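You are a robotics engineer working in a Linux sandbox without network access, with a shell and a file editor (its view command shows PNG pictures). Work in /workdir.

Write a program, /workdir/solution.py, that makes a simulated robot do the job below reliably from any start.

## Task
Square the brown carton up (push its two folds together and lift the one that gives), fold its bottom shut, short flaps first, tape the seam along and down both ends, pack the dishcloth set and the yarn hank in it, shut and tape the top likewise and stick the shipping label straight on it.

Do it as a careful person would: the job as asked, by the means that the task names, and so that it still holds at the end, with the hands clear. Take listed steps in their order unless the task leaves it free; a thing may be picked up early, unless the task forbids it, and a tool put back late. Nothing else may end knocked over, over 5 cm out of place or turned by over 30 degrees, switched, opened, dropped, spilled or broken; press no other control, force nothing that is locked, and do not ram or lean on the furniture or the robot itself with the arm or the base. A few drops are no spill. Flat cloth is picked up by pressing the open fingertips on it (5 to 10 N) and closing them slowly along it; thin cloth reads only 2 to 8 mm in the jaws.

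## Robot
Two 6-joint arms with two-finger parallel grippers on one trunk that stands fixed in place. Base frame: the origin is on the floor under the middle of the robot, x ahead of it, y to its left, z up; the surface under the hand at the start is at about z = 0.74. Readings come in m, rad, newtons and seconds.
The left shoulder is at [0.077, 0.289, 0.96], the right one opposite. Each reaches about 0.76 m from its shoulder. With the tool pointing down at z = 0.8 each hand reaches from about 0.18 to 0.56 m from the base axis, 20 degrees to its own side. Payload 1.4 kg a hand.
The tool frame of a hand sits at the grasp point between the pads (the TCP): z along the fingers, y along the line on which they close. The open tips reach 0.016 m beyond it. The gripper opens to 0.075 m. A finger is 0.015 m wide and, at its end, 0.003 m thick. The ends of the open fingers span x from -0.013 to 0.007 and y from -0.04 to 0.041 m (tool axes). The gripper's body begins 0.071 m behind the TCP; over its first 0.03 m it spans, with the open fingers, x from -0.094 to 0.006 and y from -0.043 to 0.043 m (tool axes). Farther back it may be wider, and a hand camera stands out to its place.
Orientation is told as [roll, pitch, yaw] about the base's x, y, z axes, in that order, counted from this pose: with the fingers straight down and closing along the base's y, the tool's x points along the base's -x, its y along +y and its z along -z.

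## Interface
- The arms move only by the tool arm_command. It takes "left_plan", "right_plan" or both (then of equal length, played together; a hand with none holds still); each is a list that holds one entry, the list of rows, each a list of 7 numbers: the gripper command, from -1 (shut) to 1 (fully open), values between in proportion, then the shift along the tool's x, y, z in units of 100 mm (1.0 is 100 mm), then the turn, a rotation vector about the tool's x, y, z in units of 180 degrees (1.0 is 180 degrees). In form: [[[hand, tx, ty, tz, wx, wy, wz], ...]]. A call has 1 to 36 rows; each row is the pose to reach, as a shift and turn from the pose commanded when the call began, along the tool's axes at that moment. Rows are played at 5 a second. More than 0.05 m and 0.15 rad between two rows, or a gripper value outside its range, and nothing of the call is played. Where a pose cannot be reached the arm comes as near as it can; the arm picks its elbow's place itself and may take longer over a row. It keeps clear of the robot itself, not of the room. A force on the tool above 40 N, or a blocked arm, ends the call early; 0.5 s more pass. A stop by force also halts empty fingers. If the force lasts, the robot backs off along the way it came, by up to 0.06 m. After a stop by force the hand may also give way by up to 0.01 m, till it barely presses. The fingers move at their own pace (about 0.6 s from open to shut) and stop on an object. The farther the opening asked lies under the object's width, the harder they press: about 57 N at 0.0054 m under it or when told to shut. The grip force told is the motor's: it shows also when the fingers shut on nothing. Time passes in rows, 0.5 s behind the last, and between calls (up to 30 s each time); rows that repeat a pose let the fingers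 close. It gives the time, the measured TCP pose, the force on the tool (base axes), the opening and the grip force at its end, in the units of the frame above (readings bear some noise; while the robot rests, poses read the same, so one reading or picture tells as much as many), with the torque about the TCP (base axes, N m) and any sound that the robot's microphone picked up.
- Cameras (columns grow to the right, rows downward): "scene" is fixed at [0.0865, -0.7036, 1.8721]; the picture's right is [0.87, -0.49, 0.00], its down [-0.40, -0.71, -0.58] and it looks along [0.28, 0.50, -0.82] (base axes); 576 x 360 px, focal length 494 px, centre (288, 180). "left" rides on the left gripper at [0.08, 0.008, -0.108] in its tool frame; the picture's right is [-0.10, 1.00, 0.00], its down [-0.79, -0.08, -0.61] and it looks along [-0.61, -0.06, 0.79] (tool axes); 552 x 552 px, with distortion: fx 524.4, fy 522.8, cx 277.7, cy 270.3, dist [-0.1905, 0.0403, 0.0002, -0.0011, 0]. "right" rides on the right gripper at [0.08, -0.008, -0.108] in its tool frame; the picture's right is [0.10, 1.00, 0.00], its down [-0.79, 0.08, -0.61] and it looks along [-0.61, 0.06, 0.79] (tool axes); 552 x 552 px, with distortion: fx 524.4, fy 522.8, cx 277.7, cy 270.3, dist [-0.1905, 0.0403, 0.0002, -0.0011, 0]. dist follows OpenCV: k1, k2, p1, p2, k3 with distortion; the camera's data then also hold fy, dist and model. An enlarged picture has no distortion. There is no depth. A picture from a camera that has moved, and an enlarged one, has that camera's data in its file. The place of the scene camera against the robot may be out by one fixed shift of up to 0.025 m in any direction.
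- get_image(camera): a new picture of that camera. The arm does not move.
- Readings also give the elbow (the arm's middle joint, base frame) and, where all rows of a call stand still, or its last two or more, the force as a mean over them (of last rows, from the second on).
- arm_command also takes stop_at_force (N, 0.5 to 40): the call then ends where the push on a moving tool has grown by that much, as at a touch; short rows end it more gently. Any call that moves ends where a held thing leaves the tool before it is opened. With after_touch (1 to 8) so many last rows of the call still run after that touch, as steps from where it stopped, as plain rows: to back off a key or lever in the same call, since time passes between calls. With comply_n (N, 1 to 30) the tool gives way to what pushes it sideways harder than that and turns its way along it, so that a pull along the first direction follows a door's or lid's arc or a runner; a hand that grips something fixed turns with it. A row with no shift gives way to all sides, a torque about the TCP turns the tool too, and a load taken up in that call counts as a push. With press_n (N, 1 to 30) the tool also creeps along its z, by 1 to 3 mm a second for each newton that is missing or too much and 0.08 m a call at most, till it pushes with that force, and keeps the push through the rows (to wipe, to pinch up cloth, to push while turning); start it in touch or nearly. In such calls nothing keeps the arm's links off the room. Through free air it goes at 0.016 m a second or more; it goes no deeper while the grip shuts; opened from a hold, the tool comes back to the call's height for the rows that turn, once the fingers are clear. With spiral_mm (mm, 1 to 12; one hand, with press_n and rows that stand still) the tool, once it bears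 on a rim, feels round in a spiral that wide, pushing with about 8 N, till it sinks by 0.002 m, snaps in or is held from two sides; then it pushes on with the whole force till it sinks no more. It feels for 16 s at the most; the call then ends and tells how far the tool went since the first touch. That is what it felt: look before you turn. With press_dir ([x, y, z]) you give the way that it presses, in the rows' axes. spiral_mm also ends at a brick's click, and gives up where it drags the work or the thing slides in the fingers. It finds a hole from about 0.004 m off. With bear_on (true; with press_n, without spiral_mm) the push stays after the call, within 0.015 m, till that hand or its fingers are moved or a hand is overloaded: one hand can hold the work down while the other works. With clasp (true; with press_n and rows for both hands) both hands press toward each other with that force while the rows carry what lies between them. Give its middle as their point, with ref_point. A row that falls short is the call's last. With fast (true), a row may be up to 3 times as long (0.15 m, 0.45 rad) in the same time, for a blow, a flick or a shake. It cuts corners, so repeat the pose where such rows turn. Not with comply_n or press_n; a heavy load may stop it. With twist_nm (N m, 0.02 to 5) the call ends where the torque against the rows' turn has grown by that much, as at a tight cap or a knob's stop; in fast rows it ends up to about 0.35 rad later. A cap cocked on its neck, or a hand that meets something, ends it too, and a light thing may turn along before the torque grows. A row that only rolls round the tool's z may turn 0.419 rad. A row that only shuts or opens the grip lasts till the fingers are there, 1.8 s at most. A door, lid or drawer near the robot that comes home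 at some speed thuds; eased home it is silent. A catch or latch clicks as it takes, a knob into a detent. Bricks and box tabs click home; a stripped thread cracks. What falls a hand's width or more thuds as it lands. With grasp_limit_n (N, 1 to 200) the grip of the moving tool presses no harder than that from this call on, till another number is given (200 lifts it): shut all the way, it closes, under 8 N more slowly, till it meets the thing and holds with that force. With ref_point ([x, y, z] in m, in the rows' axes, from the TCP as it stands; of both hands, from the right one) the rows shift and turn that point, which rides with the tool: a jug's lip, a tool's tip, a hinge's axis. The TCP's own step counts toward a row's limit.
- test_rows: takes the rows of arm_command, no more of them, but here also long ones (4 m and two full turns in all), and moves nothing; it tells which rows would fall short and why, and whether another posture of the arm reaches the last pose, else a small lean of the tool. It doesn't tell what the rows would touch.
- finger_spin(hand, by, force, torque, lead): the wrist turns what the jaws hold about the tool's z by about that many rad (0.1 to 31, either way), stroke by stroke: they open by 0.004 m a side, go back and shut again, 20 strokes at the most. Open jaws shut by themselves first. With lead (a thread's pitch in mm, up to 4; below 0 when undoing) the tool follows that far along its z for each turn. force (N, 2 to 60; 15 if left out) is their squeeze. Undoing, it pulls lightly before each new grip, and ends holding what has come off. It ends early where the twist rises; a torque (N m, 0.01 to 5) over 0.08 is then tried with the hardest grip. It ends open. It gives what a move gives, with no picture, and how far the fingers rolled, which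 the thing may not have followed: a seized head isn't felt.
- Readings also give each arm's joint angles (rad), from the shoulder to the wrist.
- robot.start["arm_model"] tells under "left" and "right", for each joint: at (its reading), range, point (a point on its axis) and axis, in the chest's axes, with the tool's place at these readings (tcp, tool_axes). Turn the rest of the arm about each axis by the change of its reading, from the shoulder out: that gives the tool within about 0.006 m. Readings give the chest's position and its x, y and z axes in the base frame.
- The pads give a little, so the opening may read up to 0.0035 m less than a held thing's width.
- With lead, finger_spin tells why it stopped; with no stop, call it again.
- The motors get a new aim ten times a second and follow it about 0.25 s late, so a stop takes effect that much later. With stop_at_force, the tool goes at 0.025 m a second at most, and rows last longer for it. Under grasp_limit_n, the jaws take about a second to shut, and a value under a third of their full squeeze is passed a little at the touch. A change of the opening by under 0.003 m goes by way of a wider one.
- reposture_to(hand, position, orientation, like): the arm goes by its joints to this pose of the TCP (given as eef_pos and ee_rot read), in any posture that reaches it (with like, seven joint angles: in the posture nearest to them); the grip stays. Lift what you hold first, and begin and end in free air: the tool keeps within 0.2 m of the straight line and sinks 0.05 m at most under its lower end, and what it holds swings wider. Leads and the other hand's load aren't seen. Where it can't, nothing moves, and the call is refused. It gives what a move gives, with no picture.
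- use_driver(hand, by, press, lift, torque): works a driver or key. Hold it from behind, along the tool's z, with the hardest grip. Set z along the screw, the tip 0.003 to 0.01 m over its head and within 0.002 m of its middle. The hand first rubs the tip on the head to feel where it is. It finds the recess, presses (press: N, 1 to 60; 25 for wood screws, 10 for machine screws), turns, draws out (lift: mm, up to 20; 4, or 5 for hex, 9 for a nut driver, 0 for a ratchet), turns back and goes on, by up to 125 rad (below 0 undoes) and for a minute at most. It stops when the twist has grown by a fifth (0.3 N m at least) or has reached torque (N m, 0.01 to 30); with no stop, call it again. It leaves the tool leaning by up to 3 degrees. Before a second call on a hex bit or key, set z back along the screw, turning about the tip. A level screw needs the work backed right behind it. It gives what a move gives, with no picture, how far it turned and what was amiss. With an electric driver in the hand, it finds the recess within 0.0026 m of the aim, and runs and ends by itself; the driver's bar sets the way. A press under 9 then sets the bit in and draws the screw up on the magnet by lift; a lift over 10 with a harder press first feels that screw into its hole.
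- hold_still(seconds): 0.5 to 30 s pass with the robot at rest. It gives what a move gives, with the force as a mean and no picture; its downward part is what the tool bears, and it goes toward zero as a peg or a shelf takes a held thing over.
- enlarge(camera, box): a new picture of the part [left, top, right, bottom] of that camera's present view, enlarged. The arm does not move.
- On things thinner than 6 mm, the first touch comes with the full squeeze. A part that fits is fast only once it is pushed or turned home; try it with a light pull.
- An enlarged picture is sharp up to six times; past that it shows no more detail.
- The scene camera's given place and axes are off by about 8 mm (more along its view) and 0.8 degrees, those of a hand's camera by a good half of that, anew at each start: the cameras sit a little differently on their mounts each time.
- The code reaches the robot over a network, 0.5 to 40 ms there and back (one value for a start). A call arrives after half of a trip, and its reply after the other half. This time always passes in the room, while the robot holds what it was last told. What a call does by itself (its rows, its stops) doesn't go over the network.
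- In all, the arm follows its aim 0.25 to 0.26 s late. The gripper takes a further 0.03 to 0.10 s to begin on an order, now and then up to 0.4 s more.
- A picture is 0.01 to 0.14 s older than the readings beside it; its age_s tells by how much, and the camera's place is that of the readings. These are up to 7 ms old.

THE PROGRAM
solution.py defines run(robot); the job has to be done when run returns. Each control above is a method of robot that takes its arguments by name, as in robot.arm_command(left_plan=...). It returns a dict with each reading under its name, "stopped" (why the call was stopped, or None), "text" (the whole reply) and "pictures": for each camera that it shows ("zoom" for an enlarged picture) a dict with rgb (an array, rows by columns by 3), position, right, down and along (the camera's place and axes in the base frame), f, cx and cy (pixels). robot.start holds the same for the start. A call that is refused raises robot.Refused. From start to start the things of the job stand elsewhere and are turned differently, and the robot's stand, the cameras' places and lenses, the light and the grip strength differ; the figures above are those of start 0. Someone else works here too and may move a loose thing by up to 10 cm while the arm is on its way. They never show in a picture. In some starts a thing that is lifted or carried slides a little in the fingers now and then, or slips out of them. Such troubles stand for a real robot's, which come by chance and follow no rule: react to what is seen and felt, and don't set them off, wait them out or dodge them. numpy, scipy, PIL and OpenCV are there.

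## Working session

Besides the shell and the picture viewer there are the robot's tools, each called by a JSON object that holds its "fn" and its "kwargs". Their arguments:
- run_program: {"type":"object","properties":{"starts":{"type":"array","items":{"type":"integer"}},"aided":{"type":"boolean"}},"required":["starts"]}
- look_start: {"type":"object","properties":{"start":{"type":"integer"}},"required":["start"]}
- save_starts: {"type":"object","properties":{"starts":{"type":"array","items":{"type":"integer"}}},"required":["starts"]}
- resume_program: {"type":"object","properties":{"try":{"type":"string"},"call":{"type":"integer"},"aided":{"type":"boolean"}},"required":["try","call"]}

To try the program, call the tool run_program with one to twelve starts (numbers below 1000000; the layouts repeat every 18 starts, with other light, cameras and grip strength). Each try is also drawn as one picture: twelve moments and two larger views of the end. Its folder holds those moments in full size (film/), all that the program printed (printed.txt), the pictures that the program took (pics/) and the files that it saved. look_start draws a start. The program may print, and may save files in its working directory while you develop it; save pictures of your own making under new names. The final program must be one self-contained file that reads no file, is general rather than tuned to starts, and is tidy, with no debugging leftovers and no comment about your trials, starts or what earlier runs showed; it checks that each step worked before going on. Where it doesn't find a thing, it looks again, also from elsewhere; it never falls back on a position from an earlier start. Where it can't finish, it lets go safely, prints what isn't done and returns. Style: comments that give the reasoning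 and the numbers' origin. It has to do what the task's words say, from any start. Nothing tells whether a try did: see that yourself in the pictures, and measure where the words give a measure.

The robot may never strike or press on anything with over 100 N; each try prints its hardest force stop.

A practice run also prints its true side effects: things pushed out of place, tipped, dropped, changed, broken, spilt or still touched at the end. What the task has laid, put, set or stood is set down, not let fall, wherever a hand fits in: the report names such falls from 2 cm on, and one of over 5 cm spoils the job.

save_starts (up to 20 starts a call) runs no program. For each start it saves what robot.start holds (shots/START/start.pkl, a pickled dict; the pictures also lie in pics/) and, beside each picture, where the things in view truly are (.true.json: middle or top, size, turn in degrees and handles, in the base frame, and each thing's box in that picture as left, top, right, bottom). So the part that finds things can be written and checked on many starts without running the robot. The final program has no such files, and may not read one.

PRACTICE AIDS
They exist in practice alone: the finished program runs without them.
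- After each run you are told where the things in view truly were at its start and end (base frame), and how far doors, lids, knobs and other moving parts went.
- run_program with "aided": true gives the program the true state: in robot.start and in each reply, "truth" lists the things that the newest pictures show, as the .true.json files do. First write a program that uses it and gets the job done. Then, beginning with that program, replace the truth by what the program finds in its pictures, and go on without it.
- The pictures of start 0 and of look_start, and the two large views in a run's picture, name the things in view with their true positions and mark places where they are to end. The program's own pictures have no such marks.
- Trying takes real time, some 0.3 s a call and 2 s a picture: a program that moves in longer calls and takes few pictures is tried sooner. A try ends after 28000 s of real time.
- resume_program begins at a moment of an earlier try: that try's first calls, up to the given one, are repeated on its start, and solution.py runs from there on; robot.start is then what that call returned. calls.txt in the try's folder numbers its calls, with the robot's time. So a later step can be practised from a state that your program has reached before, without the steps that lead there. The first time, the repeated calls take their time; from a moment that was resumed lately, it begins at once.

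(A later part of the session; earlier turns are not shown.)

```bash
cd /workdir && cat src/1_*.py src/2_*.py
```

```text
"""Make up a flat carton, tape its bottom, pack it, tape its top and label it.

Lengths are in metres and forces in newtons. Joint angles are in radians, all
other angles in degrees. A pose is a 4 x 4 matrix in the base frame.
"""
import re
from contextlib import suppress
from dataclasses import dataclass
from functools import partial
from itertools import product

import cv2
import numpy as np
from scipy.ndimage import binary_fill_holes
from scipy.optimize import least_squares, minimize
from scipy.spatial import cKDTree
from scipy.spatial.transform import Rotation

LEFT, RIGHT = "left", "right"
SIDE, OTHER = {LEFT: 1, RIGHT: -1}, {LEFT: RIGHT, RIGHT: LEFT}
TABLE = 0.74
WIDE = 0.075  # the jaws' full opening


class Setback(Exception):
    """A step did not have the effect that it should have had."""


# ------------------------------------------------------------------ geometry

def at(x=0.0, y=0.0, z=0.0):
    pose = np.eye(4)
    pose[:3, 3] = x, y, z
    return pose


def about(axis, degrees):
    """A turn about a coordinate axis; an array of angles gives a stack."""
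    angle = np.radians(degrees)
    pose = np.zeros(angle.shape + (4, 4)) + np.eye(4)
    i, j = (axis + 1) % 3, (axis + 2) % 3
    pose[..., i, i] = pose[..., j, j] = np.cos(angle)
    pose[..., j, i] = np.sin(angle)
    pose[..., i, j] = -np.sin(angle)
    return pose


def rx(degrees):
    return about(0, degrees)


def ry(degrees):
    return about(1, degrees)


def rz(degrees):
    return about(2, degrees)


inverse = np.linalg.inv


def length(vectors):
    return np.linalg.norm(vectors, axis=-1)


def apply(pose, points):
    return np.asarray(points, float) @ pose[:3, :3].T + pose[:3, 3]


def on_table(x, y, yaw=0.0):
    return at(x, y, TABLE) @ rz(yaw)


def yaw_of(pose):
    return np.degrees(np.arctan2(pose[1, 0], pose[0, 0]))


def wrap(degrees, period=360):
    return (degrees + period / 2) % period - period / 2


def apart(a, b):
    return length(a[:3, 3] - b[:3, 3])


def turn_between(a, b):
    """The rotation vector (rad) from pose a to pose b, in a's axes."""
    return Rotation.from_matrix(a[:3, :3].T @ b[:3, :3]).as_rotvec()


def blend(a, b, share):
    pose = a + share * (b - a)
    step = Rotation.from_rotvec(share * turn_between(a, b))
    pose[:3, :3] = a[:3, :3] @ step.as_matrix()
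    return pose


def nudged(shift, turn):
    """A pose from a shift and a rotation vector (rad)."""
    pose = at(*shift)
    pose[:3, :3] = Rotation.from_rotvec(turn).as_matrix()
    return pose


def corners(xs, ys, zs):
    return np.array(list(product(xs, ys, zs)), float)


DOWN = np.diag([-1.0, 1.0, -1.0, 1.0])  # the tool at roll = pitch = yaw = 0
TIP = np.array([-0.003, 0.0, 0.016])  # the middle of the fingers' ends


def tool_at(x, y, z, heading=0.0, lean=0.0, roll=0.0, spin=0.0):
    """The TCP's pose. From straight down, the fingers lean to point toward
    the heading, roll to point to its left, and spin about their own axis."""
    return at(x, y, z) @ rz(heading) @ ry(-lean) @ rx(roll) @ rz(spin) @ DOWN


def tips_at(*place, **angles):
    """As tool_at, but it is the fingers' ends that come to the place."""
    return tool_at(*place, **angles) @ at(*-TIP)


def from_end(hand, x, out, z, slant, lean=0.0, camera=1):
    """Fingers that come in from the hand's own end of the carton, slanted
    inward and closing across it, with their ends `out` from its middle. The
    hand's camera is on the inner side (1) or the outer one (-1)."""
    side = SIDE[hand]
    return tips_at(x, side * out, z, lean=lean, roll=-side * slant,
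                   spin=90 * side * camera)


# ------------------------------------------------------------- the arm model

# Link lengths and joint ranges are those of robot.start["arm_model"].
LOWEST = np.array([-2.583, -1.536, 0.035, -1.536, 0.035, -2.059])
HIGHEST = np.array([3.019, 2.059, 3.054, 1.536, 3.107, 2.059])
UPPER_ARM, FOREARM, FOREARM_RISE, WRIST = 0.264, 0.245, 0.06, 0.074
SHOULDER_OUT = 0.02
WRIST_TO_TCP = np.array([0.044, 0.0, 0.1663])
# Measured: a motor's torque over its deflection (N m / rad), and how far
# friction makes it trail its aim while it moves (rad).
STIFFNESS = np.array([80.0, 80.0, 80.0, 14.0, 12.0, 10.0])
TRAIL = np.array([0.006, 0.011, 0.010, 0.007, 0.009, 0.009])
# Measured with the cameras: what the readings miss. Behind the motors, the
# joints flex (rad / N m), have play (rad), and sag under a level link (rad).
FLEX = np.array([0.001, 0.001, 0.001, 0.008, 0.008, 0.008])
PLAY = np.array([0.0027, 0.0007, 0.0005, 0.0003, 0.0009, 0.0007])
SAG = np.array([0.008, 0.005, 0.009])


def mount(hand):
    return np.array([0.06, 0.3 * SIDE[hand], 0.96])


def bearing(hand, point):
    """The direction from an arm's mount to a point."""
    x, y = point[:2] - mount(hand)[:2]
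    return np.degrees(np.arctan2(y, x))


def links(hand, joints):
    """The poses of upper arm, forearm, wrist and tool."""
    side, q = SIDE[hand], np.degrees(np.moveaxis(joints, -1, 0))
    upper = at(*mount(hand)) @ rz(-side * q[0]) @ at(SHOULDER_OUT) @ ry(q[1])
    fore = upper @ at(z=UPPER_ARM) @ ry(q[2] - 90)
    wrist = fore @ at(FOREARM, 0, FOREARM_RISE) @ ry(q[3])
    tool = (wrist @ at(WRIST) @ rz(side * (q[4] - 90)) @ rx(-side * q[5])
            @ ry(90) @ at(*WRIST_TO_TCP))
    return upper, fore, wrist, tool


def tool_of(hand, joints):
    return links(hand, joints)[3]


def joints_of(hand, poses, zero=0.0):
    """The joint angles for poses, and how far (rad) they stay from the limits
    of range and reach; that is negative for a pose out of reach. The limits
    hold both for the joints and for their readings, which are `zero` less."""
    side, poses = SIDE[hand], np.asarray(poses)
    centre = poses[..., :3, 3] - poses[..., :3, :3] @ WRIST_TO_TCP
    x, y, z = np.moveaxis(centre - mount(hand), -1, 0)
    swing = np.arctan2(y, x)
    rest = rz(-np.degrees(swing)) @ poses @ ry(-90)
    pitch = np.arctan2(-rest[..., 2, 0], rest[..., 0, 0])
    yaw = np.arcsin(np.clip(rest[..., 1, 0], -1, 1))
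    roll = np.arctan2(-rest[..., 1, 2], rest[..., 1, 1])
    out = np.hypot(x, y) - SHOULDER_OUT - WRIST * np.cos(pitch)
    up = z + WRIST * np.sin(pitch)
    a, b, span = UPPER_ARM, np.hypot(FOREARM, FOREARM_RISE), np.hypot(out, up)
    bend = np.arccos(np.clip((span**2 - a**2 - b**2) / (2 * a * b), -1, 1))
    shoulder = (np.arctan2(out, up)
                - np.arctan2(b * np.sin(bend), a + b * np.cos(bend)))
    elbow = bend + np.arctan2(FOREARM_RISE, FOREARM)
    joints = np.stack([-side * swing, shoulder, elbow,
                       pitch - shoulder - elbow + np.pi / 2,
                       np.pi / 2 + side * yaw, -side * roll], -1)
    spare = np.minimum(joints - LOWEST - np.maximum(zero, 0),
                       HIGHEST + np.minimum(zero, 0) - joints).min(-1)
    return joints, np.minimum(spare, 10 * (a + b - span))


def torques(hand, joints, point, force):
    """The joint torques with which a point of the tool exerts a force."""
    nudge = 1e-5
    tools = tool_of(hand, joints + nudge * np.eye(7, 6))
    places = (tools @ np.append(point, 1))[:, :3]
    return (places[:6] - places[6]) @ force / nudge


# The arm's bulk as balls (x, y, z, radius) on its links, from the gripper's
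# given spans and from pictures of the arm. A finger is a wedge.
UPPER_ARM_BALLS = [(0, 0, z, 0.045) for z in (0.1, 0.155, 0.21, 0.264)]
FOREARM_BALLS = [(x, 0, 0.06, 0.04) for x in (0.03, 0.085, 0.14, 0.195, 0.245)]
WRIST_BALLS = [(0.03, 0, 0.04, 0.035), (0.074, 0, 0.06, 0.04)]
PALM_BALLS = (
    [(x, y, -0.088, 0.017) for x in (-0.012, -0.076) for y in (-0.03, 0, 0.03)]
    + [(-0.044, 0, z, 0.033) for z in (-0.115, -0.145, -0.175)]
    + [(0.015, 0, -0.11, 0.008), (0.045, 0, -0.11, 0.008),
       (0.08, 0, -0.11, 0.02)])
ARM_BALLS = len(UPPER_ARM_BALLS + FOREARM_BALLS + WRIST_BALLS + PALM_BALLS)
FINGER_BALLS = np.array(
    [(-0.003, 0.002, 0.012, 0.004), (-0.006, 0.002, -0.005, 0.006)]
    + [(x, 0.005, -0.028, 0.008) for x in (-0.003, -0.022)]
    + [(x, 0.01, -0.05, 0.011) for x in (-0.005, -0.028, -0.05)]
    + [(x, 0.016, -0.07, 0.014) for x in (-0.008, -0.033, -0.058, -0.082)])


def finger_balls(opening):
    finger = FINGER_BALLS + (0, opening / 2, 0, 0)
    return np.vstack([finger, finger * (1, -1, 1, 1)])


def place_balls(poses, balls):
    """Balls given in a frame, at each of that frame's poses."""
    balls = np.asarray(balls, float)
    points = np.column_stack([balls[:, :3], np.ones(len(balls))])
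    placed = points @ np.swapaxes(poses, -1, -2)
    placed[..., 3] = balls[:, 3]
    return placed


@dataclass
class Block:
    """A box in a frame of its own, between two opposite corners."""
    frame: np.ndarray
    low: tuple
    high: tuple

    def distance(self, points):
        """How far points are outside of it (negative inside)."""
        local = apply(inverse(self.frame), points)
        beyond = np.maximum(self.low - local, local - self.high)
        return length(np.maximum(beyond, 0)) + np.minimum(beyond.max(-1), 0)

    def points(self, count):
        """A grid through it, with so many points along each edge."""
        return apply(self.frame, corners(*np.linspace(self.low, self.high, count).T))

    def gap(self, balls):
        return (self.distance(balls[..., :3]) - balls[..., 3]).min(-1)


def gap_between(balls, others):
    spans = length(balls[..., :, None, :3] - others[..., None, :, :3])
    return (spans - balls[..., :, None, 3] - others[..., None, :, 3]).min((-2, -1))


# -------------------------------------------------------------------- motion

ROWS_PER_SECOND, ROWS_PER_CALL = 5, 36
ROW_SHIFT, ROW_TURN = 0.047, 0.14  # just inside what one row may do
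AIR = 0.03  # kept round a travelling arm: it covers sag and cut corners


@dataclass
class Load:
    """What a hand holds, in the tool's axes."""
    balls: tuple = ()
    weight: float = 0.0
    middle: tuple = (0.0, 0.0, 0.0)
    contact: tuple = (0.0, 0.0, 0.0)  # where the hand's push acts


class Arms:
    """Moves the arms. They are soft, so a push is had by commanding each
    joint as far beyond its aim as the torque for that push deflects it."""

    def __init__(self, robot):
        self.robot, self.reply = robot, robot.start
        self.zero = {hand: np.zeros(6) for hand in SIDE}  # joints at reading 0
        self.shift = dict.fromkeys(SIDE, at())  # of the mounts, from the model's
        self.sense = {hand: np.zeros(6) for hand in SIDE}  # their last way
        self.torque = {hand: np.zeros(6) for hand in SIDE}
        self.push = {hand: np.zeros(3) for hand in SIDE}
        self.aim = {hand: self.pose(hand) for hand in SIDE}
        self.sent = {hand: self.reading(hand) for hand in SIDE}
        self.home = {hand: self.joints(hand) for hand in SIDE}
        self.unsure = set(SIDE)  # hands whose commanded pose is only guessed
        self.idle = set(SIDE)  # hands that may be sent out of the other's way
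        self.jaws = {hand: WIDE for hand in SIDE}
        self.load = {hand: Load() for hand in SIDE}
        self.heard = ""
        self.chance = np.random.default_rng(0)
        # The obstacles by name. The robot's own are the beam under the arms
        # (as far out as test_rows keeps the hands), its mast and the mounts.
        self.room = {
            "table": [Block(at(), (-1, -2, 0), (2, 2, TABLE))],
            "robot": [Block(at(), (-0.3, -0.5, 0), (0.145, 0.5, 0.9)),
                      Block(at(), (-0.3, -0.1, 0), (0.03, 0.1, 2))]
            + [Block(at(*mount(hand)), (-0.05, -0.05, -0.1), (0.05, 0.05, 0.0))
               for hand in SIDE]}

    # ---- readings

    def reading(self, hand):
        roll, pitch, yaw = np.degrees(self.reply[hand + "_ee_rot"])
        return (at(*self.reply[hand + "_eef_pos"])
                @ rz(yaw) @ ry(pitch) @ rx(roll) @ DOWN)

    def unread(self, hand, joints):
        """How far the joints truly are beyond their readings."""
        sag = np.r_[0, SAG * np.sin(np.cumsum(joints[1:4])), 0, 0]
        return (self.zero[hand] + sag - FLEX * self.torque[hand]
                - PLAY * self.sense[hand])

    def corrected(self, hand, reading):
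        joints = joints_of(hand, reading)[0]
        return self.shift[hand] @ tool_of(hand, joints + self.unread(hand, joints))

    def pose(self, hand):
        return self.corrected(hand, self.reading(hand))

    def solve(self, hand, poses):
        """As joints_of, for the arm as it has been calibrated."""
        return joints_of(hand, inverse(self.shift[hand]) @ poses, self.zero[hand])

    def nearest(self, hand, pose):
        """A pose within the joints' ranges. Where need be, it keeps the fingers'
        place and gives up some of their direction."""
        low = LOWEST + np.maximum(self.zero[hand], 0) + 0.02
        high = HIGHEST + np.minimum(self.zero[hand], 0) - 0.02
        for _ in range(8):
            joints, spare = self.solve(hand, pose)
            if spare > 0.015:
                break
            near = tool_of(hand, np.clip(joints, low, high))
            pose = at(*(pose - near)[:3, 3]) @ near
        return pose

    def adjust(self, hand, zero, shift):
        joints = self.solve(hand, self.aim[hand])[0]
        self.zero[hand] = self.zero[hand] + zero
        self.shift[hand] = self.shift[hand] @ shift
        self.aim[hand] = self.shift[hand] @ tool_of(hand, joints + zero)

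    def tips(self, hand, frame=at()):
        """Where the fingers' ends are, in a frame."""
        return apply(inverse(frame) @ self.pose(hand), TIP)

    def opening(self, hand):
        return self.reply[hand + "_gripper_width"]

    def joints(self, hand):
        return joints_of(hand, self.aim[hand])[0]

    # ---- straight moves

    def move(self, paths=None, push=None, jaws=None, speed=0.12, dwell=0.0):
        """Take hands along poses (as many for one as for the other) while
        their pushes change to the given ones. A hand that moves and is given
        no push ends with none."""
        paths, push, jaws = dict(paths or {}), dict(push or {}), jaws or {}
        self.jaws.update(jaws)
        for hand in {*push, *jaws} - set(paths):
            paths[hand] = self.aim[hand]
            push.setdefault(hand, self.push[hand])
        self.idle -= set(paths)
        count = max(np.size(path) // 16 for path in paths.values())
        stops = {hand: zip(np.broadcast_to(path, (count, 4, 4)).copy(),
                           np.zeros((count, 3)) + push.get(hand, 0.0))
                 for hand, path in paths.items()}
        rows = [{hand: (self.aim[hand], self.push[hand]) for hand in paths}]
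        for _ in range(count):
            goal = {hand: next(stops[hand]) for hand in paths}
            rows += self._subdivide(rows[-1], goal, speed)
        rows += rows[-1:] * round(dwell * ROWS_PER_SECOND)
        commands = [{hand: self._command(hand, *row[hand]) for hand in paths}
                    for row in rows[1:]]
        self._run(commands)

    def _run(self, commands, jolts=1, cuts=6):
        """Play commands. A call also ends at a row that the robot cuts short to
        keep clear of itself, and when a chattering fingertip trips the force
        limit for an instant; a few times, the rest is played all the same."""
        rows = [{hand: self.sent[hand] for hand in commands[0]}]
        for goal in commands:
            last = rows[-1]
            steps = 1 + int(max(
                max(apart(last[h], goal[h]) / ROW_SHIFT,
                    length(turn_between(last[h], goal[h])) / ROW_TURN) for h in goal))
            rows += [{h: blend(last[h], goal[h], (i + 1) / steps) for h in goal}
                     for i in range(steps)]
        played = self._play(rows[1:1 + ROWS_PER_CALL])
        stopped, rest = self.reply["stopped"], rows[1 + played:]
        if stopped and jolts and "force" in stopped:
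            self._run(rows[played:], jolts - 1, cuts)
        elif stopped or rest and not cuts:
            for hand in rows[0]:
                self.aim[hand], self.push[hand] = self.pose(hand), np.zeros(3)
            raise Setback(stopped or "the robot is in its own way")
        elif rest:
            self._run(rest, jolts, cuts - (played < ROWS_PER_CALL))

    def lower(self, hand, depth):
        """Go down, by a depth at most, till something holds the hand up."""
        for _ in range(round(depth / 0.008)):
            before = self.pose(hand)[2, 3]
            self.move({hand: at(z=-0.008) @ self.aim[hand]})
            if self.pose(hand)[2, 3] > max(self.aim[hand][2, 3] + 0.005, before - 0.003):
                return True
        return False

    def back_off(self, hand):
        """Stop pushing, let go of what is only pinched, and draw back."""
        empty = not self.load[hand].weight
        self.move(push={hand: 0.0}, dwell=0.4,
                  jaws={hand: max(self.jaws[hand], 0.015)} if empty else None)
        way = [at(z=0.3 * back) @ self.aim[hand] @ at(z=-back) for back in np.r_[0:0.06:7j]]
        clear = self.gaps(hand, joints_of(hand, way)[0]).min(1) >= min(
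            self.gaps(hand, self.joints(hand)).min(), 0.01)
        self.move({hand: way[np.flatnonzero(clear & (self.solve(hand, way)[1] > 0)).max(initial=0)]},
                  speed=0.05)

    def shut(self, hand, force):
        """Shut a hand on something, pressing no harder than a force."""
        self.jaws[hand] = 0
        self._play([{hand: self.sent[hand]}] * 7, grasp_limit_n=force)

    @staticmethod
    def _subdivide(start, goal, speed):
        """Rows that keep to the speed, to 0.12 rad and to 3 N a row."""
        ends = {hand: start[hand] + goal[hand] for hand in goal}
        steps = 1 + int(max(
            max(apart(a, b) * ROWS_PER_SECOND / speed,
                length(turn_between(a, b)) / 0.12, length(g - f) / 3)
            for a, f, b, g in ends.values()))
        return [{hand: (blend(a, b, share), f + share * (g - f))
                 for hand, (a, f, b, g) in ends.items()}
                for share in np.arange(1, steps + 1) / steps]

    def _command(self, hand, pose, push):
        """The pose to command so that the hand gets to `pose` and pushes."""
        pose = self.nearest(hand, pose)
        (before, joints), load = self.solve(hand, [self.aim[hand], pose])[0], self.load[hand]
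        moved = (joints - before) / TRAIL
        self.sense[hand] = np.clip(self.sense[hand] + 1.5 * moved, -1, 1)
        self.aim[hand], self.push[hand] = pose, push
        self.torque[hand] = (torques(hand, joints, load.contact, push)
                             + torques(hand, joints, load.middle, (0, 0, load.weight)))
        joints = (joints - self.unread(hand, joints) + TRAIL * self.sense[hand]
                  + self.torque[hand] / STIFFNESS)
        return tool_of(hand, np.clip(joints, LOWEST + 0.003, HIGHEST - 0.003))

    def _play(self, commands, **options):
        """One call of arm_command; returns the number of rows that it began."""
        plans = {}
        for hand in commands[0]:
            start, grip = self.sent[hand], 2 * self.jaws[hand] / WIDE - 1
            plans[hand + "_plan"] = [[
                np.r_[grip, 10 * (inverse(start) @ row[hand])[:3, 3],
                      turn_between(start, row[hand]) / np.pi].tolist()
                for row in commands]]
        self.reply = self.robot.arm_command(**plans, **options)
        self.heard += str(self.reply.get("heard", ""))
        text = self.reply["text"]
        ended = re.search(r"stopped in row (\d+)|as the arm can: row (\d+)", text)
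        played = min(int(ended[ended.lastindex]), len(commands)) if ended else len(commands)
        for hand, last in commands[played - 1].items():
            before = commands[played - 2][hand] if played > 1 else self.sent[hand]
            short = re.search(hand + r" hand out of reach.*short by (\S+) m and (\S+) rad", text)
            if self.reply["stopped"]:
                last = self.reading(hand)
            elif short:
                step = apart(before, last) + 0.2 * length(turn_between(before, last))
                missing = float(short[1]) + 0.2 * float(short[2])
                last = blend(last, before, missing / max(step, missing, 1e-6))
            if short or self.reply["stopped"]:
                self.unsure.add(hand)
            self.sent[hand] = last
        return played

    def _anchor(self, hand):
        """Rows count from the commanded pose, which no reading tells. Only
        reposture_to sets it outright, so it is sent where the hand is."""
        pose, reading = self.pose(hand), self.reading(hand)
        try:
            self.reply = self.robot.reposture_to(
                hand=hand, position=list(self.reply[hand + "_eef_pos"]),
                orientation=list(self.reply[hand + "_ee_rot"]),
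                like=list(self.reply[hand + "_joint angles"]))
        except self.robot.Refused:
            return
        self.aim[hand], self.sent[hand] = pose, reading
        self.unsure.discard(hand)

    # ---- keeping clear

    def bulk(self, hand, joints=None, opening=None):
        """The balls of an arm, then those of its fingers and its load, for one
        posture or many."""
        frames = links(hand, self.joints(hand) if joints is None else joints)
        opening = self.jaws[hand] if opening is None else opening
        held = [*PALM_BALLS, *finger_balls(opening), *self.load[hand].balls]
        parts = UPPER_ARM_BALLS, FOREARM_BALLS, WRIST_BALLS, held
        return np.concatenate(list(map(place_balls, frames, parts)), -2)

    def gaps(self, hand, joints, opening=None, touching=()):
        """The air between an arm and each obstacle. Its fingers and its load
        do not count against what they are meant to be touching, and the other
        arm does not count at all if it is named as "arm" there."""
        balls = self.bulk(hand, joints, opening)
        gaps = [block.gap(balls[..., :ARM_BALLS if name in touching else None, :])
                for name, blocks in self.room.items() for block in blocks]
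        if "arm" not in touching:
            gaps.append(gap_between(balls, self.bulk(OTHER[hand])))
        return np.stack(gaps, -1)

    def ease(self, hand, poses, opening=None, touching=()):
        """How easily an arm takes all of these poses: 1 with 0.3 rad in every
        joint and 0.03 m of air to spare, below 0 if it cannot take them."""
        joints = joints_of(hand, poses)[0]
        ease = min(self.solve(hand, poses)[1].min() / 0.3, 1)
        if ease < -1:
            return ease - 10
        if OTHER[hand] in self.idle:
            touching = (*touching, "arm")
        return min(ease, self.gaps(hand, joints, opening, touching).min() / AIR)

    def choose(self, hand, options, poses_of, opening=None, touching=(),
               cost=lambda *option: 0.0):
        """The option (a tuple) whose poses come easiest, less their cost. The
        last fifth of the ease counts five times."""
        def merit(option):
            ease = self.ease(hand, poses_of(*option), opening, touching)
            return ease + 4 * min(ease - 0.2, 0) - cost(*option)
        return max(options, key=merit)

    def travel(self, hand, pose, opening=None):
        """Go to a pose through free air, by the joints and round obstacles."""
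        if hand in self.unsure:
            self._anchor(hand)
        opening = self.jaws[hand] if opening is None else opening
        goal, other = joints_of(hand, self.nearest(hand, pose))[0], OTHER[hand]
        if other in self.idle:
            balls = self.bulk(hand, goal)
            self.park(other, lambda bulk: 10 * max(0.1 - gap_between(balls, bulk), 0))
        route = self._route(hand, goal, max(opening, self.jaws[hand]))
        self.move({hand: tool_of(hand, route)}, jaws={hand: opening}, speed=0.22)

    def park(self, hand, nuisance):
        """Leave an arm idle, and draw it in if its bulk is then less of a nuisance."""
        now = self.joints(hand)

        def cost(joints):
            tight = self.gaps(hand, joints).min() < AIR / 2
            return nuisance(self.bulk(hand, joints)) + tight + 0.005 * length(joints - now)

        best = min([now] + [np.array([swing, *bent, np.pi / 2, now[5]])
                            for swing in np.arange(-1.2, 0.7, 0.3) for bent in DRAWN_IN], key=cost)
        idle, self.idle = self.idle | {hand}, set()
        if best is not now:
            self.travel(hand, tool_of(hand, best))
        self.idle = idle

    def _route(self, hand, goal, opening):
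        """The straight way if it is clear; else a detour, found by moving two
        waypoints about at random and keeping what improves it."""
        start = self.joints(hand)
        air = np.minimum(self.gaps(hand, np.array([start, goal]), opening), AIR)
        stride = np.array([0.08, 0.08, 0.08, 0.11, 0.11, 0.11])  # rad a row

        def rate(waypoints):
            stops = [start, *waypoints, goal]
            route = np.vstack([
                np.linspace(a, b, 2 + int(length((b - a) / stride)))[1:]
                for a, b in zip(stops, stops[1:])])
            # Where it is tight at an end, the air asked for grows from there.
            grown = 0.004 * np.arange(len(route))[:, None]
            asked = np.minimum(air[0] + grown, air[1] + grown[::-1])
            lack = np.minimum(asked, AIR) - self.gaps(hand, route, opening)
            lack = max(lack.max() - 0.002, 0)
            way = length(np.diff(stops, axis=0) / stride).sum()
            return 5000 * lack + way, lack, route

        _, lack, route = rate([])
        if not lack:
            return route
        waypoints = np.linspace(start, goal, 4)[1:3]
        best, chance = rate(waypoints), self.chance
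        for count in range(600):
            if count > 150 and not best[1]:
                break
            change = chance.normal(size=(chance.integers(1, 3), 6))
            change *= chance.choice([0.1, 0.3, 0.6]) * (chance.random(6) < 0.6)
            trial = np.clip(waypoints + change, ROAM_LOW, ROAM_HIGH)
            rated = rate(trial)
            if rated[0] < best[0]:
                best, waypoints = rated, trial
        return best[2]


# Detours stay in front of the robot, the only part of the room that is seen.
ROAM_LOW = np.array([-1.3, -0.6, 0.5, -1.45, 0.15, -2.0])
ROAM_HIGH = np.array([1.3, 1.4, 2.8, 1.45, 3.0, 2.0])
DRAWN_IN = (0.0, 1.5, 1.3), (-0.45, 1.8, 1.4), (-0.45, 1.2, 1.3)  # shoulder, elbow, wrist
```

```bash
cd /workdir && cat src/3_*.py src/4_*.py
```

```text
# ---------------------------------------------------------------- the things

# The carton, as measured. Its frame lies on the table under the middle of its
# walls, with y along its length and pointing to the left.
LONG, BROAD, FLAP, BOARD = 0.22, 0.15, 0.075, 0.0035
END = LONG / 2 + BOARD  # from the middle to an end wall's outer face
SLOT = 0.109  # from the middle to a long flap's end
HINGE = 0.0765  # from the middle to a long flap's hinge
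DEEP = 0.101  # a long wall, from hinge to hinge
TUBE = DEEP / 2 + FLAP  # half of the carton with all of its flaps straight
TOP_UP, BOTTOM_UP = 0.103, 0.178  # the height of the face that is being shut
TAPE = 0.024  # half of the tape's width


def tube(angle):
    """The carton on its side, its end walls at an angle to the table: 0 is
    flat, 90 square. Like every shape here, a list of convex parts."""
    lower = corners((-TUBE, TUBE), (-LONG / 2, LONG / 2), (0, BOARD))
    upper = lower + apply(rx(-angle), (0, -BROAD, 0)) + (0, 0, BOARD)
    return [lower, upper] + [
        apply(at(0, way * LONG / 2, BOARD) @ rx(-angle),
              corners((BOARD - TUBE, TUBE - BOARD), (-BROAD, 0), (0, way * BOARD)))
        for way in (-1, 1)]


def lying_shut():
    """The square carton on its side, with its far flaps shut."""
    parts = [np.minimum(wall, (DEEP / 2, 1, 1)) for wall in tube(90)]
    return parts + [corners((DEEP / 2 + BOARD,), (-SLOT, SLOT), (BOARD, BROAD + BOARD))]


def standing(height, short=0.0, near=0.0, far=0.0):
    """The standing carton with its upper flaps folded in by these angles."""
    floor = corners((-HINGE, HINGE), (-SLOT, SLOT), (0,))
    parts = [floor] if height == TOP_UP else []
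    for way, angle in ((-1, near), (1, far)):
        parts += [
            corners((way * (HINGE + 0.002),), (-SLOT, SLOT), (0, height - 0.002)),
            corners((-BROAD / 2, BROAD / 2), (way * END,), (BOARD, height - 0.006)),
            apply(at(way * HINGE, 0, height - 0.001) @ ry(-way * angle),
                  corners((-0.002, 0.002), (-SLOT, SLOT), (0, FLAP))),
            apply(at(0, way * (END - 0.002), height - 0.005) @ rx(way * short),
                  corners((-BROAD / 2, BROAD / 2), (-0.002, 0.002), (0, FLAP)))]
    return parts


def drum(x, y, radius, heights):
    angles = np.linspace(0, 2 * np.pi, 20, endpoint=False)
    return np.array([(x + radius * np.cos(a), y + radius * np.sin(a), z)
                     for a in angles for z in heights])


@dataclass
class Thing:
    """Something that lies on the table, in a frame on the table."""
    hand: str  # the hand on whose side it is kept
    blocks: tuple  # boxes round it, each as two corners
    looks: tuple  # (colour, shape) pairs
    symmetry: int = 360  # the turn after which it looks the same
    sharp: int = 1  # so many of the looks, the first ones, place it exactly


FLAT, CLOTHS, YARN = "carton", "dishcloth set", "yarn hank"
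GUN, LABEL = "tape gun", "label"
# The gun lies on its side plate; its x runs from the handle's middle to the nose.
ROLLER, ROLLER_RADIUS = (0.235, -0.0335, 0.029), 0.012
ROLL, ROLL_RADIUS = (0.13, 0.0255, 0.029), 0.054
# The label's half sizes and height. Its x runs from its free edge into the
# feeder, whose dark top shows on its other three sides.
LABEL_LONG, LABEL_BROAD, LABEL_HIGH = 0.057, 0.038, 0.075
FLAT_HIGH = 0.0125  # the flat carton's upper face
FOLD = -LONG / 2 - BROAD - 0.004  # the flat carton's right fold

THINGS = {
    FLAT: Thing(
        LEFT, [((-TUBE, FOLD, 0), (TUBE, END, FLAT_HIGH))],
        [("board", [np.vstack(tube(2))])]),
    CLOTHS: Thing(
        LEFT, [((-0.095, -0.0275, 0), (0.095, 0.0275, 0.05))],
        [("lime", [drum(0.03, 0, 0.018, (0.05,))]),
         ("blue", [corners((0.052, 0.066), (-0.016, 0.016), (0.05,))]),
         ("ink", [corners((-0.088, -0.004), (-0.014, 0.014), (0.05,))]),
         ("mint", [corners((-0.095, 0.095), (-0.0275, 0.0275), (0.05,))])], sharp=3),
    YARN: Thing(
        LEFT, [((-0.094, -0.026, 0), (0.094, 0.026, 0.052))],
        [("purple", [apply(at(z=0.026) @ ry(90), drum(0, 0, 0.022, ends))
                     for ends in ((-0.085, -0.022), (0.022, 0.085))])], 180),
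    GUN: Thing(
        RIGHT, [((-0.06, -0.012, 0), (0.06, 0.012, 0.045)),
                ((0.06, -0.046, 0), (0.247, 0.08, 0.058))],
        [("red", [corners((-0.06, 0.06), (-0.011, 0.011), (0.015, 0.043))]),
         ("red", [drum(*ROLL[:2], 0.036, (0.055,))])]),
    LABEL: Thing(
        RIGHT, [((-0.036, -0.061, 0), (0.086, 0.061, LABEL_HIGH)),
                ((-LABEL_LONG, -LABEL_BROAD, 0.07), (0, LABEL_BROAD, LABEL_HIGH))],
        [("white", [corners((-LABEL_LONG, LABEL_LONG),
                            (-LABEL_BROAD, LABEL_BROAD), (LABEL_HIGH,))]),
         ("black", [corners(xs, ys, (LABEL_HIGH,)) for xs, ys in (
             ((-0.025, 0.08), (0.043, 0.056)), ((-0.025, 0.08), (-0.056, -0.043)),
             ((0.062, 0.08), (-0.05, 0.05)))])]),
}


# --------------------------------------------------------------------- sight

def above(values, level, blur=0.03):
    """0 well below a level, 1 well above it."""
    return np.clip(0.5 + (values - level) / (2 * blur), 0, 1)


def disc(radius):
    size = 2 * max(int(round(radius)), 1) + 1
    return cv2.getStructuringElement(cv2.MORPH_ELLIPSE, (size, size))


def paint(size, outlines):
    """A mask of the convex hulls of these sets of pixel positions."""
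    mask = np.zeros(size, np.uint8)
    for pixels in outlines:
        hull = cv2.convexHull(np.int32(16 * np.clip(pixels, -9999, 9999)))
        cv2.fillConvexPoly(mask, hull, 1, shift=4)
    return mask


def given_pose(picture):
    """The camera's frame (right, down, along) as the picture's data tell it."""
    axes = np.transpose([picture[key] for key in ("right", "down", "along")])
    return nudged(picture["position"], Rotation.from_matrix(axes).as_rotvec())


class View:
    """One picture. Colours are logarithms of channel ratios, counted from
    the green table's: that takes out the exposure and the colour cast."""

    def __init__(self, picture, pose, tint):
        rgb = picture["rgb"]
        self.size = rgb.shape[:2]
        self.pose, self.origin, self.axes = pose, pose[:3, 3], pose[:3, :3].T
        self.focal = picture["f"]
        self.centre = np.array([picture["cx"], picture["cy"]])
        if "dist" in picture:
            lens = np.diag([self.focal, picture["fy"], 1.0])
            lens[:2, 2] = self.centre
            rgb = cv2.undistort(rgb, lens, np.array(picture["dist"], float))
        rgb = cv2.GaussianBlur(rgb.astype(np.float32), (0, 0), 1)
        r, g, b = np.moveaxis(np.log(rgb + 4), -1, 0)
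        tones = np.stack([r - g, g - b, g], -1)
        green = (r - g < 0.05) & (abs(2 * g - r - b - 0.25) < 0.11) & (g > 4.2)
        enough = tint is None or green.mean() > 0.08
        self.tint = np.median(tones[green], 0) if enough else tint
        self.red, self.yellow, self.light = np.moveaxis(tones - self.tint, -1, 0)
        self.open = np.ones(self.size, np.float32)  # 0 where something hides it

    def pixels(self, points):
        local = (points - self.origin) @ self.axes.T
        depth = np.maximum(local[..., 2:], 0.02)
        return self.centre + self.focal * local[..., :2] / depth

    def scale(self, point):
        """Pixels to the metre at a point."""
        return self.focal / max((point - self.origin) @ self.axes[2], 0.02)

    def hide(self, balls):
        for ball in balls:
            place = np.clip(self.pixels(ball[:3]), -9999, 9999)
            radius = (ball[3] + 0.012) * self.scale(ball[:3])
            cv2.circle(self.open, tuple(map(int, place)), int(radius), 0, -1)

    def colour(self, name):
        """How much each pixel has of a colour. Each level lies half way
        between that colour and its nearest neighbour in the scene."""
        red, yellow, light = self.red, self.yellow, self.light
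        green = yellow - red  # shade and the light's warmth leave this alone
        grey = above(-green, 0.08) * above(-red, -0.24) * above(yellow, -0.42)
        if name == "table":
            return above(-abs(green), -0.1) * above(-red, -0.15) * above(light, -0.85)
        if name == "board":
            return (above(red + yellow, 0.32, 0.06) * above(red, 0.15)
                    * above(green, -0.3))
        if name == "ink":  # darker than all round it, in strokes under 4 mm wide
            found = above(self.closed(light, 0.004) - light, 0.16, 0.05)
            return self.closed(found, 0.012)
        if name == "tape":
            return above(red, 0.25) * above(yellow - 0.6 * red, 0.27)
        if name == "red":
            return above(-green, 0.5, 0.1) * above(red + yellow, 0.25)
        if name == "purple":
            return above(-yellow, 0.36, 0.06) * above(red, 0.16)
        if name == "black":
            return grey * above(-light, 0.05, 0.1)
        # The dishcloth box is a bluer green than the table, or glaring, and
        # has a lime and a blue wheel printed on it.
        lime = above(green, 0.22) * above(-red, -0.05) * above(yellow, 0.1) * above(light, -1.3, 0.1)
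        blue = above(-red, 0.12) * above(-yellow, 0.2) * above(light, -1.3, 0.1)
        mint = (above(-yellow, 0.04, 0.02) * above(-red, -0.04, 0.02)
                * above(green, -0.2) * above(light, -0.5, 0.1))
        glare = above(light + self.tint[2], 5.52, 0.01)
        printed = {"white": grey * above(light, 0.0, 0.1), "lime": lime, "blue": blue,
                   "mint": np.max([lime, blue, mint, glare], 0)}
        # Print is closed over: its strokes and gaps are under 12 mm wide.
        return self.closed(printed[name], 0.012)

    def closed(self, image, width):
        """An image with its dips filled that are under a width, on the table."""
        depth = (TABLE - self.origin[2]) / min(self.axes[2, 2], -0.5)
        radius = np.clip(width / 2 * self.focal / depth, 3, 14)
        return cv2.morphologyEx(np.float32(image), cv2.MORPH_CLOSE, disc(radius))

    def sample(self, image, points, unseen=0.0):
        """An image's values where a grid of points is seen."""
        pixels = np.float32(self.pixels(points))
        values, seen = (cv2.remap(np.asarray(layer, np.float32), pixels, None,
                                  cv2.INTER_LINEAR) for layer in (image, self.open))
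        return values * seen + unseen * (1 - seen)

    def marks(self, sheet):
        """The printed marks on a sheet (a frame's y-z plane): where their rays
        meet it, and what they look like. The sheet is first mapped flat at
        1 mm a pixel, so that they look alike from everywhere."""
        ys, zs = np.arange(-0.28, 0.28, 0.001), np.arange(-0.03, 0.35, 0.001)
        grid = apply(sheet, corners((0,), ys, zs)).reshape(len(ys), len(zs), 3)
        flat = np.uint8(np.clip(160 + 110 * self.sample(self.light, grid), 0, 255))
        found, looks = cv2.SIFT_create(1500).detectAndCompute(flat, None)
        places = [(0, ys[0] + mark.pt[1] / 1000, zs[0] + mark.pt[0] / 1000)
                  for mark in found]
        return np.reshape(places, (-1, 3)), looks if found else np.zeros((0, 128), np.float32)

    def outline(self, frame, shape):
        return paint(self.size, [self.pixels(apply(frame, p)) for p in shape])

    def judge(self, frame, shape, image):
        """The share of a shape that can be seen, and the share of that which
        has the colour."""
        points = np.vstack([(2 * a + b) / 3 for part in shape for a in part for b in part])
        seen = self.outline(frame, shape) * self.open
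        return (self.sample(self.open, apply(frame, [points])).mean(),
                (seen * image).sum() / max(seen.sum(), 1))

    def overlap(self, frame, shape, image):
        """Intersection over union of a shape and the patches of a colour that
        it touches, as far as 0.03 m round it."""
        inside = self.outline(frame, shape) > 0
        _, labels = cv2.connectedComponents(np.uint8(image > 0.5))
        patches = np.isin(labels, labels[inside]) & (labels > 0)
        near = cv2.distanceTransform(np.uint8(~inside), cv2.DIST_L2, 3) < 0.03 * self.scale(frame[:3, 3])
        counted = near & (self.open > 0) & (patches | (self.light > -0.9))
        both, either = inside & patches & counted, (inside | patches) & counted
        return both.sum() / max(either.sum(), 1)

    def fit(self, frame, shapes_of, images, angles=(), stride=0.01):
        """Shift and turn a frame on the table, and change the shapes' angles,
        till each shape covers the most of its colour and the least else. Nearly
        black pixels (fingers, deep shade) count neither way."""
        lit = above(self.light, -0.9, 0.2)
        worths = [np.float32((image - (1 - image) * lit) * self.open).ravel() for image in images]

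        def unpack(x):
            moved = frame @ at(*x[:2] * stride) @ rz(400 * stride * x[2])
            return moved, np.add(angles, 10 * x[3:])

        def cost(x):
            moved, bent = unpack(x)
            return -sum(worth @ self.outline(moved, shape).ravel()
                        for worth, shape in zip(worths, shapes_of(*bent)))

        x = np.zeros(3 + len(angles))
        for size in (1.5, -1.0, 0.4):
            simplex = x + size * np.eye(len(x) + 1, len(x))
            x = minimize(cost, x, method="Nelder-Mead", options={
                "initial_simplex": simplex, "xatol": 0.03, "fatol": 1e9}).x
        return unpack(x)

    def search(self, thing, middle, reach):
        """The best place for a thing within a reach of a point: its colours
        are mapped as from above, and its plan is tried at every turn."""
        cell = 0.004
        half = int(length(np.array(thing.blocks)[..., :2]).max() / cell) + 5
        steps = cell * np.arange(-half - int(reach / cell), half + int(reach / cell) + 1)
        maps = []
        for name, shape in thing.looks:
            height = TABLE + np.vstack(shape)[:, 2].mean()
            grid = np.stack(np.broadcast_arrays(
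                middle[0] + steps, middle[1] + steps[:, None], height), -1)
            maps.append(self.sample(self.colour(name), grid, unseen=0.2))
        best = -np.inf, None
        for yaw in range(0, thing.symmetry, 8):
            score = 0
            for plan, (_, shape) in zip(maps, thing.looks):
                inner = paint((2 * half + 1,) * 2, [
                    half + apply(rz(yaw), part)[:, :2] / cell for part in shape])
                rim = cv2.dilate(inner, disc(5)) - cv2.dilate(inner, disc(1))
                stencil = np.float32(inner / inner.sum() - 0.6 * rim / rim.sum())
                score = score + cv2.matchTemplate(plan, stencil, cv2.TM_CCORR)
            _, top, _, (i, j) = cv2.minMaxLoc(score)
            if top > best[0]:
                best = top, on_table(middle[0] + steps[i + half],
                                     middle[1] + steps[j + half], yaw)
        return best[1]

    def find(self, name, middle, reach):
        """A thing's frame, or None if it does not show near a point."""
        return self.settle(name, self.search(THINGS[name], middle, reach))

    def settle(self, name, frame):
        """A thing's exact frame from a rough one, or None if it is not there."""
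        looks = [(shape, self.colour(colour)) for colour, shape in THINGS[name].looks]
        shapes, images = zip(*looks[:THINGS[name].sharp])
        frame, _ = self.fit(frame, lambda: shapes, images, stride=0.005)
        if name == FLAT:
            frame = self._by_slots(frame)
        seen, match = np.transpose([self.judge(frame, *look) for look in looks])
        match = match[seen > 0.3]
        # One look has to be plain, and together they must not be poor.
        there = match.max(initial=0) > 0.5 and np.prod((match + 0.1) / 0.4) > 1
        return frame if there else None

    def centre_on(self, frame, name):
        """Shift an item along its length till its first look fits best."""
        colour, shape = THINGS[name].looks[0]
        worth = (self.colour(colour) - 0.3) * self.open
        return max((frame @ at(x) for x in sorted(np.arange(-0.04, 0.041, 0.002), key=abs)),
                   key=lambda shifted: (worth * self.outline(shifted, shape)).sum())

    def _by_slots(self, frame):
        """The flat carton's outline fits both ways round. The dark slots
        between its flaps tell which: they are nearer to the left fold."""
        def darkest(frame):
            xs = np.r_[-0.115:-0.06:12j, 0.06:0.115:12j]
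            ys = LONG / 2 - BROAD + np.linspace(-0.015, 0.015, 21)
            points = apply(frame, corners(xs, ys, (0.012,))).reshape(24, 21, 3)
            light = self.sample(self.light, points)
            return np.mean(light.min(1) - np.median(light, 1))
        return min(frame, frame @ at(y=-BROAD) @ rz(180), key=darkest)
```

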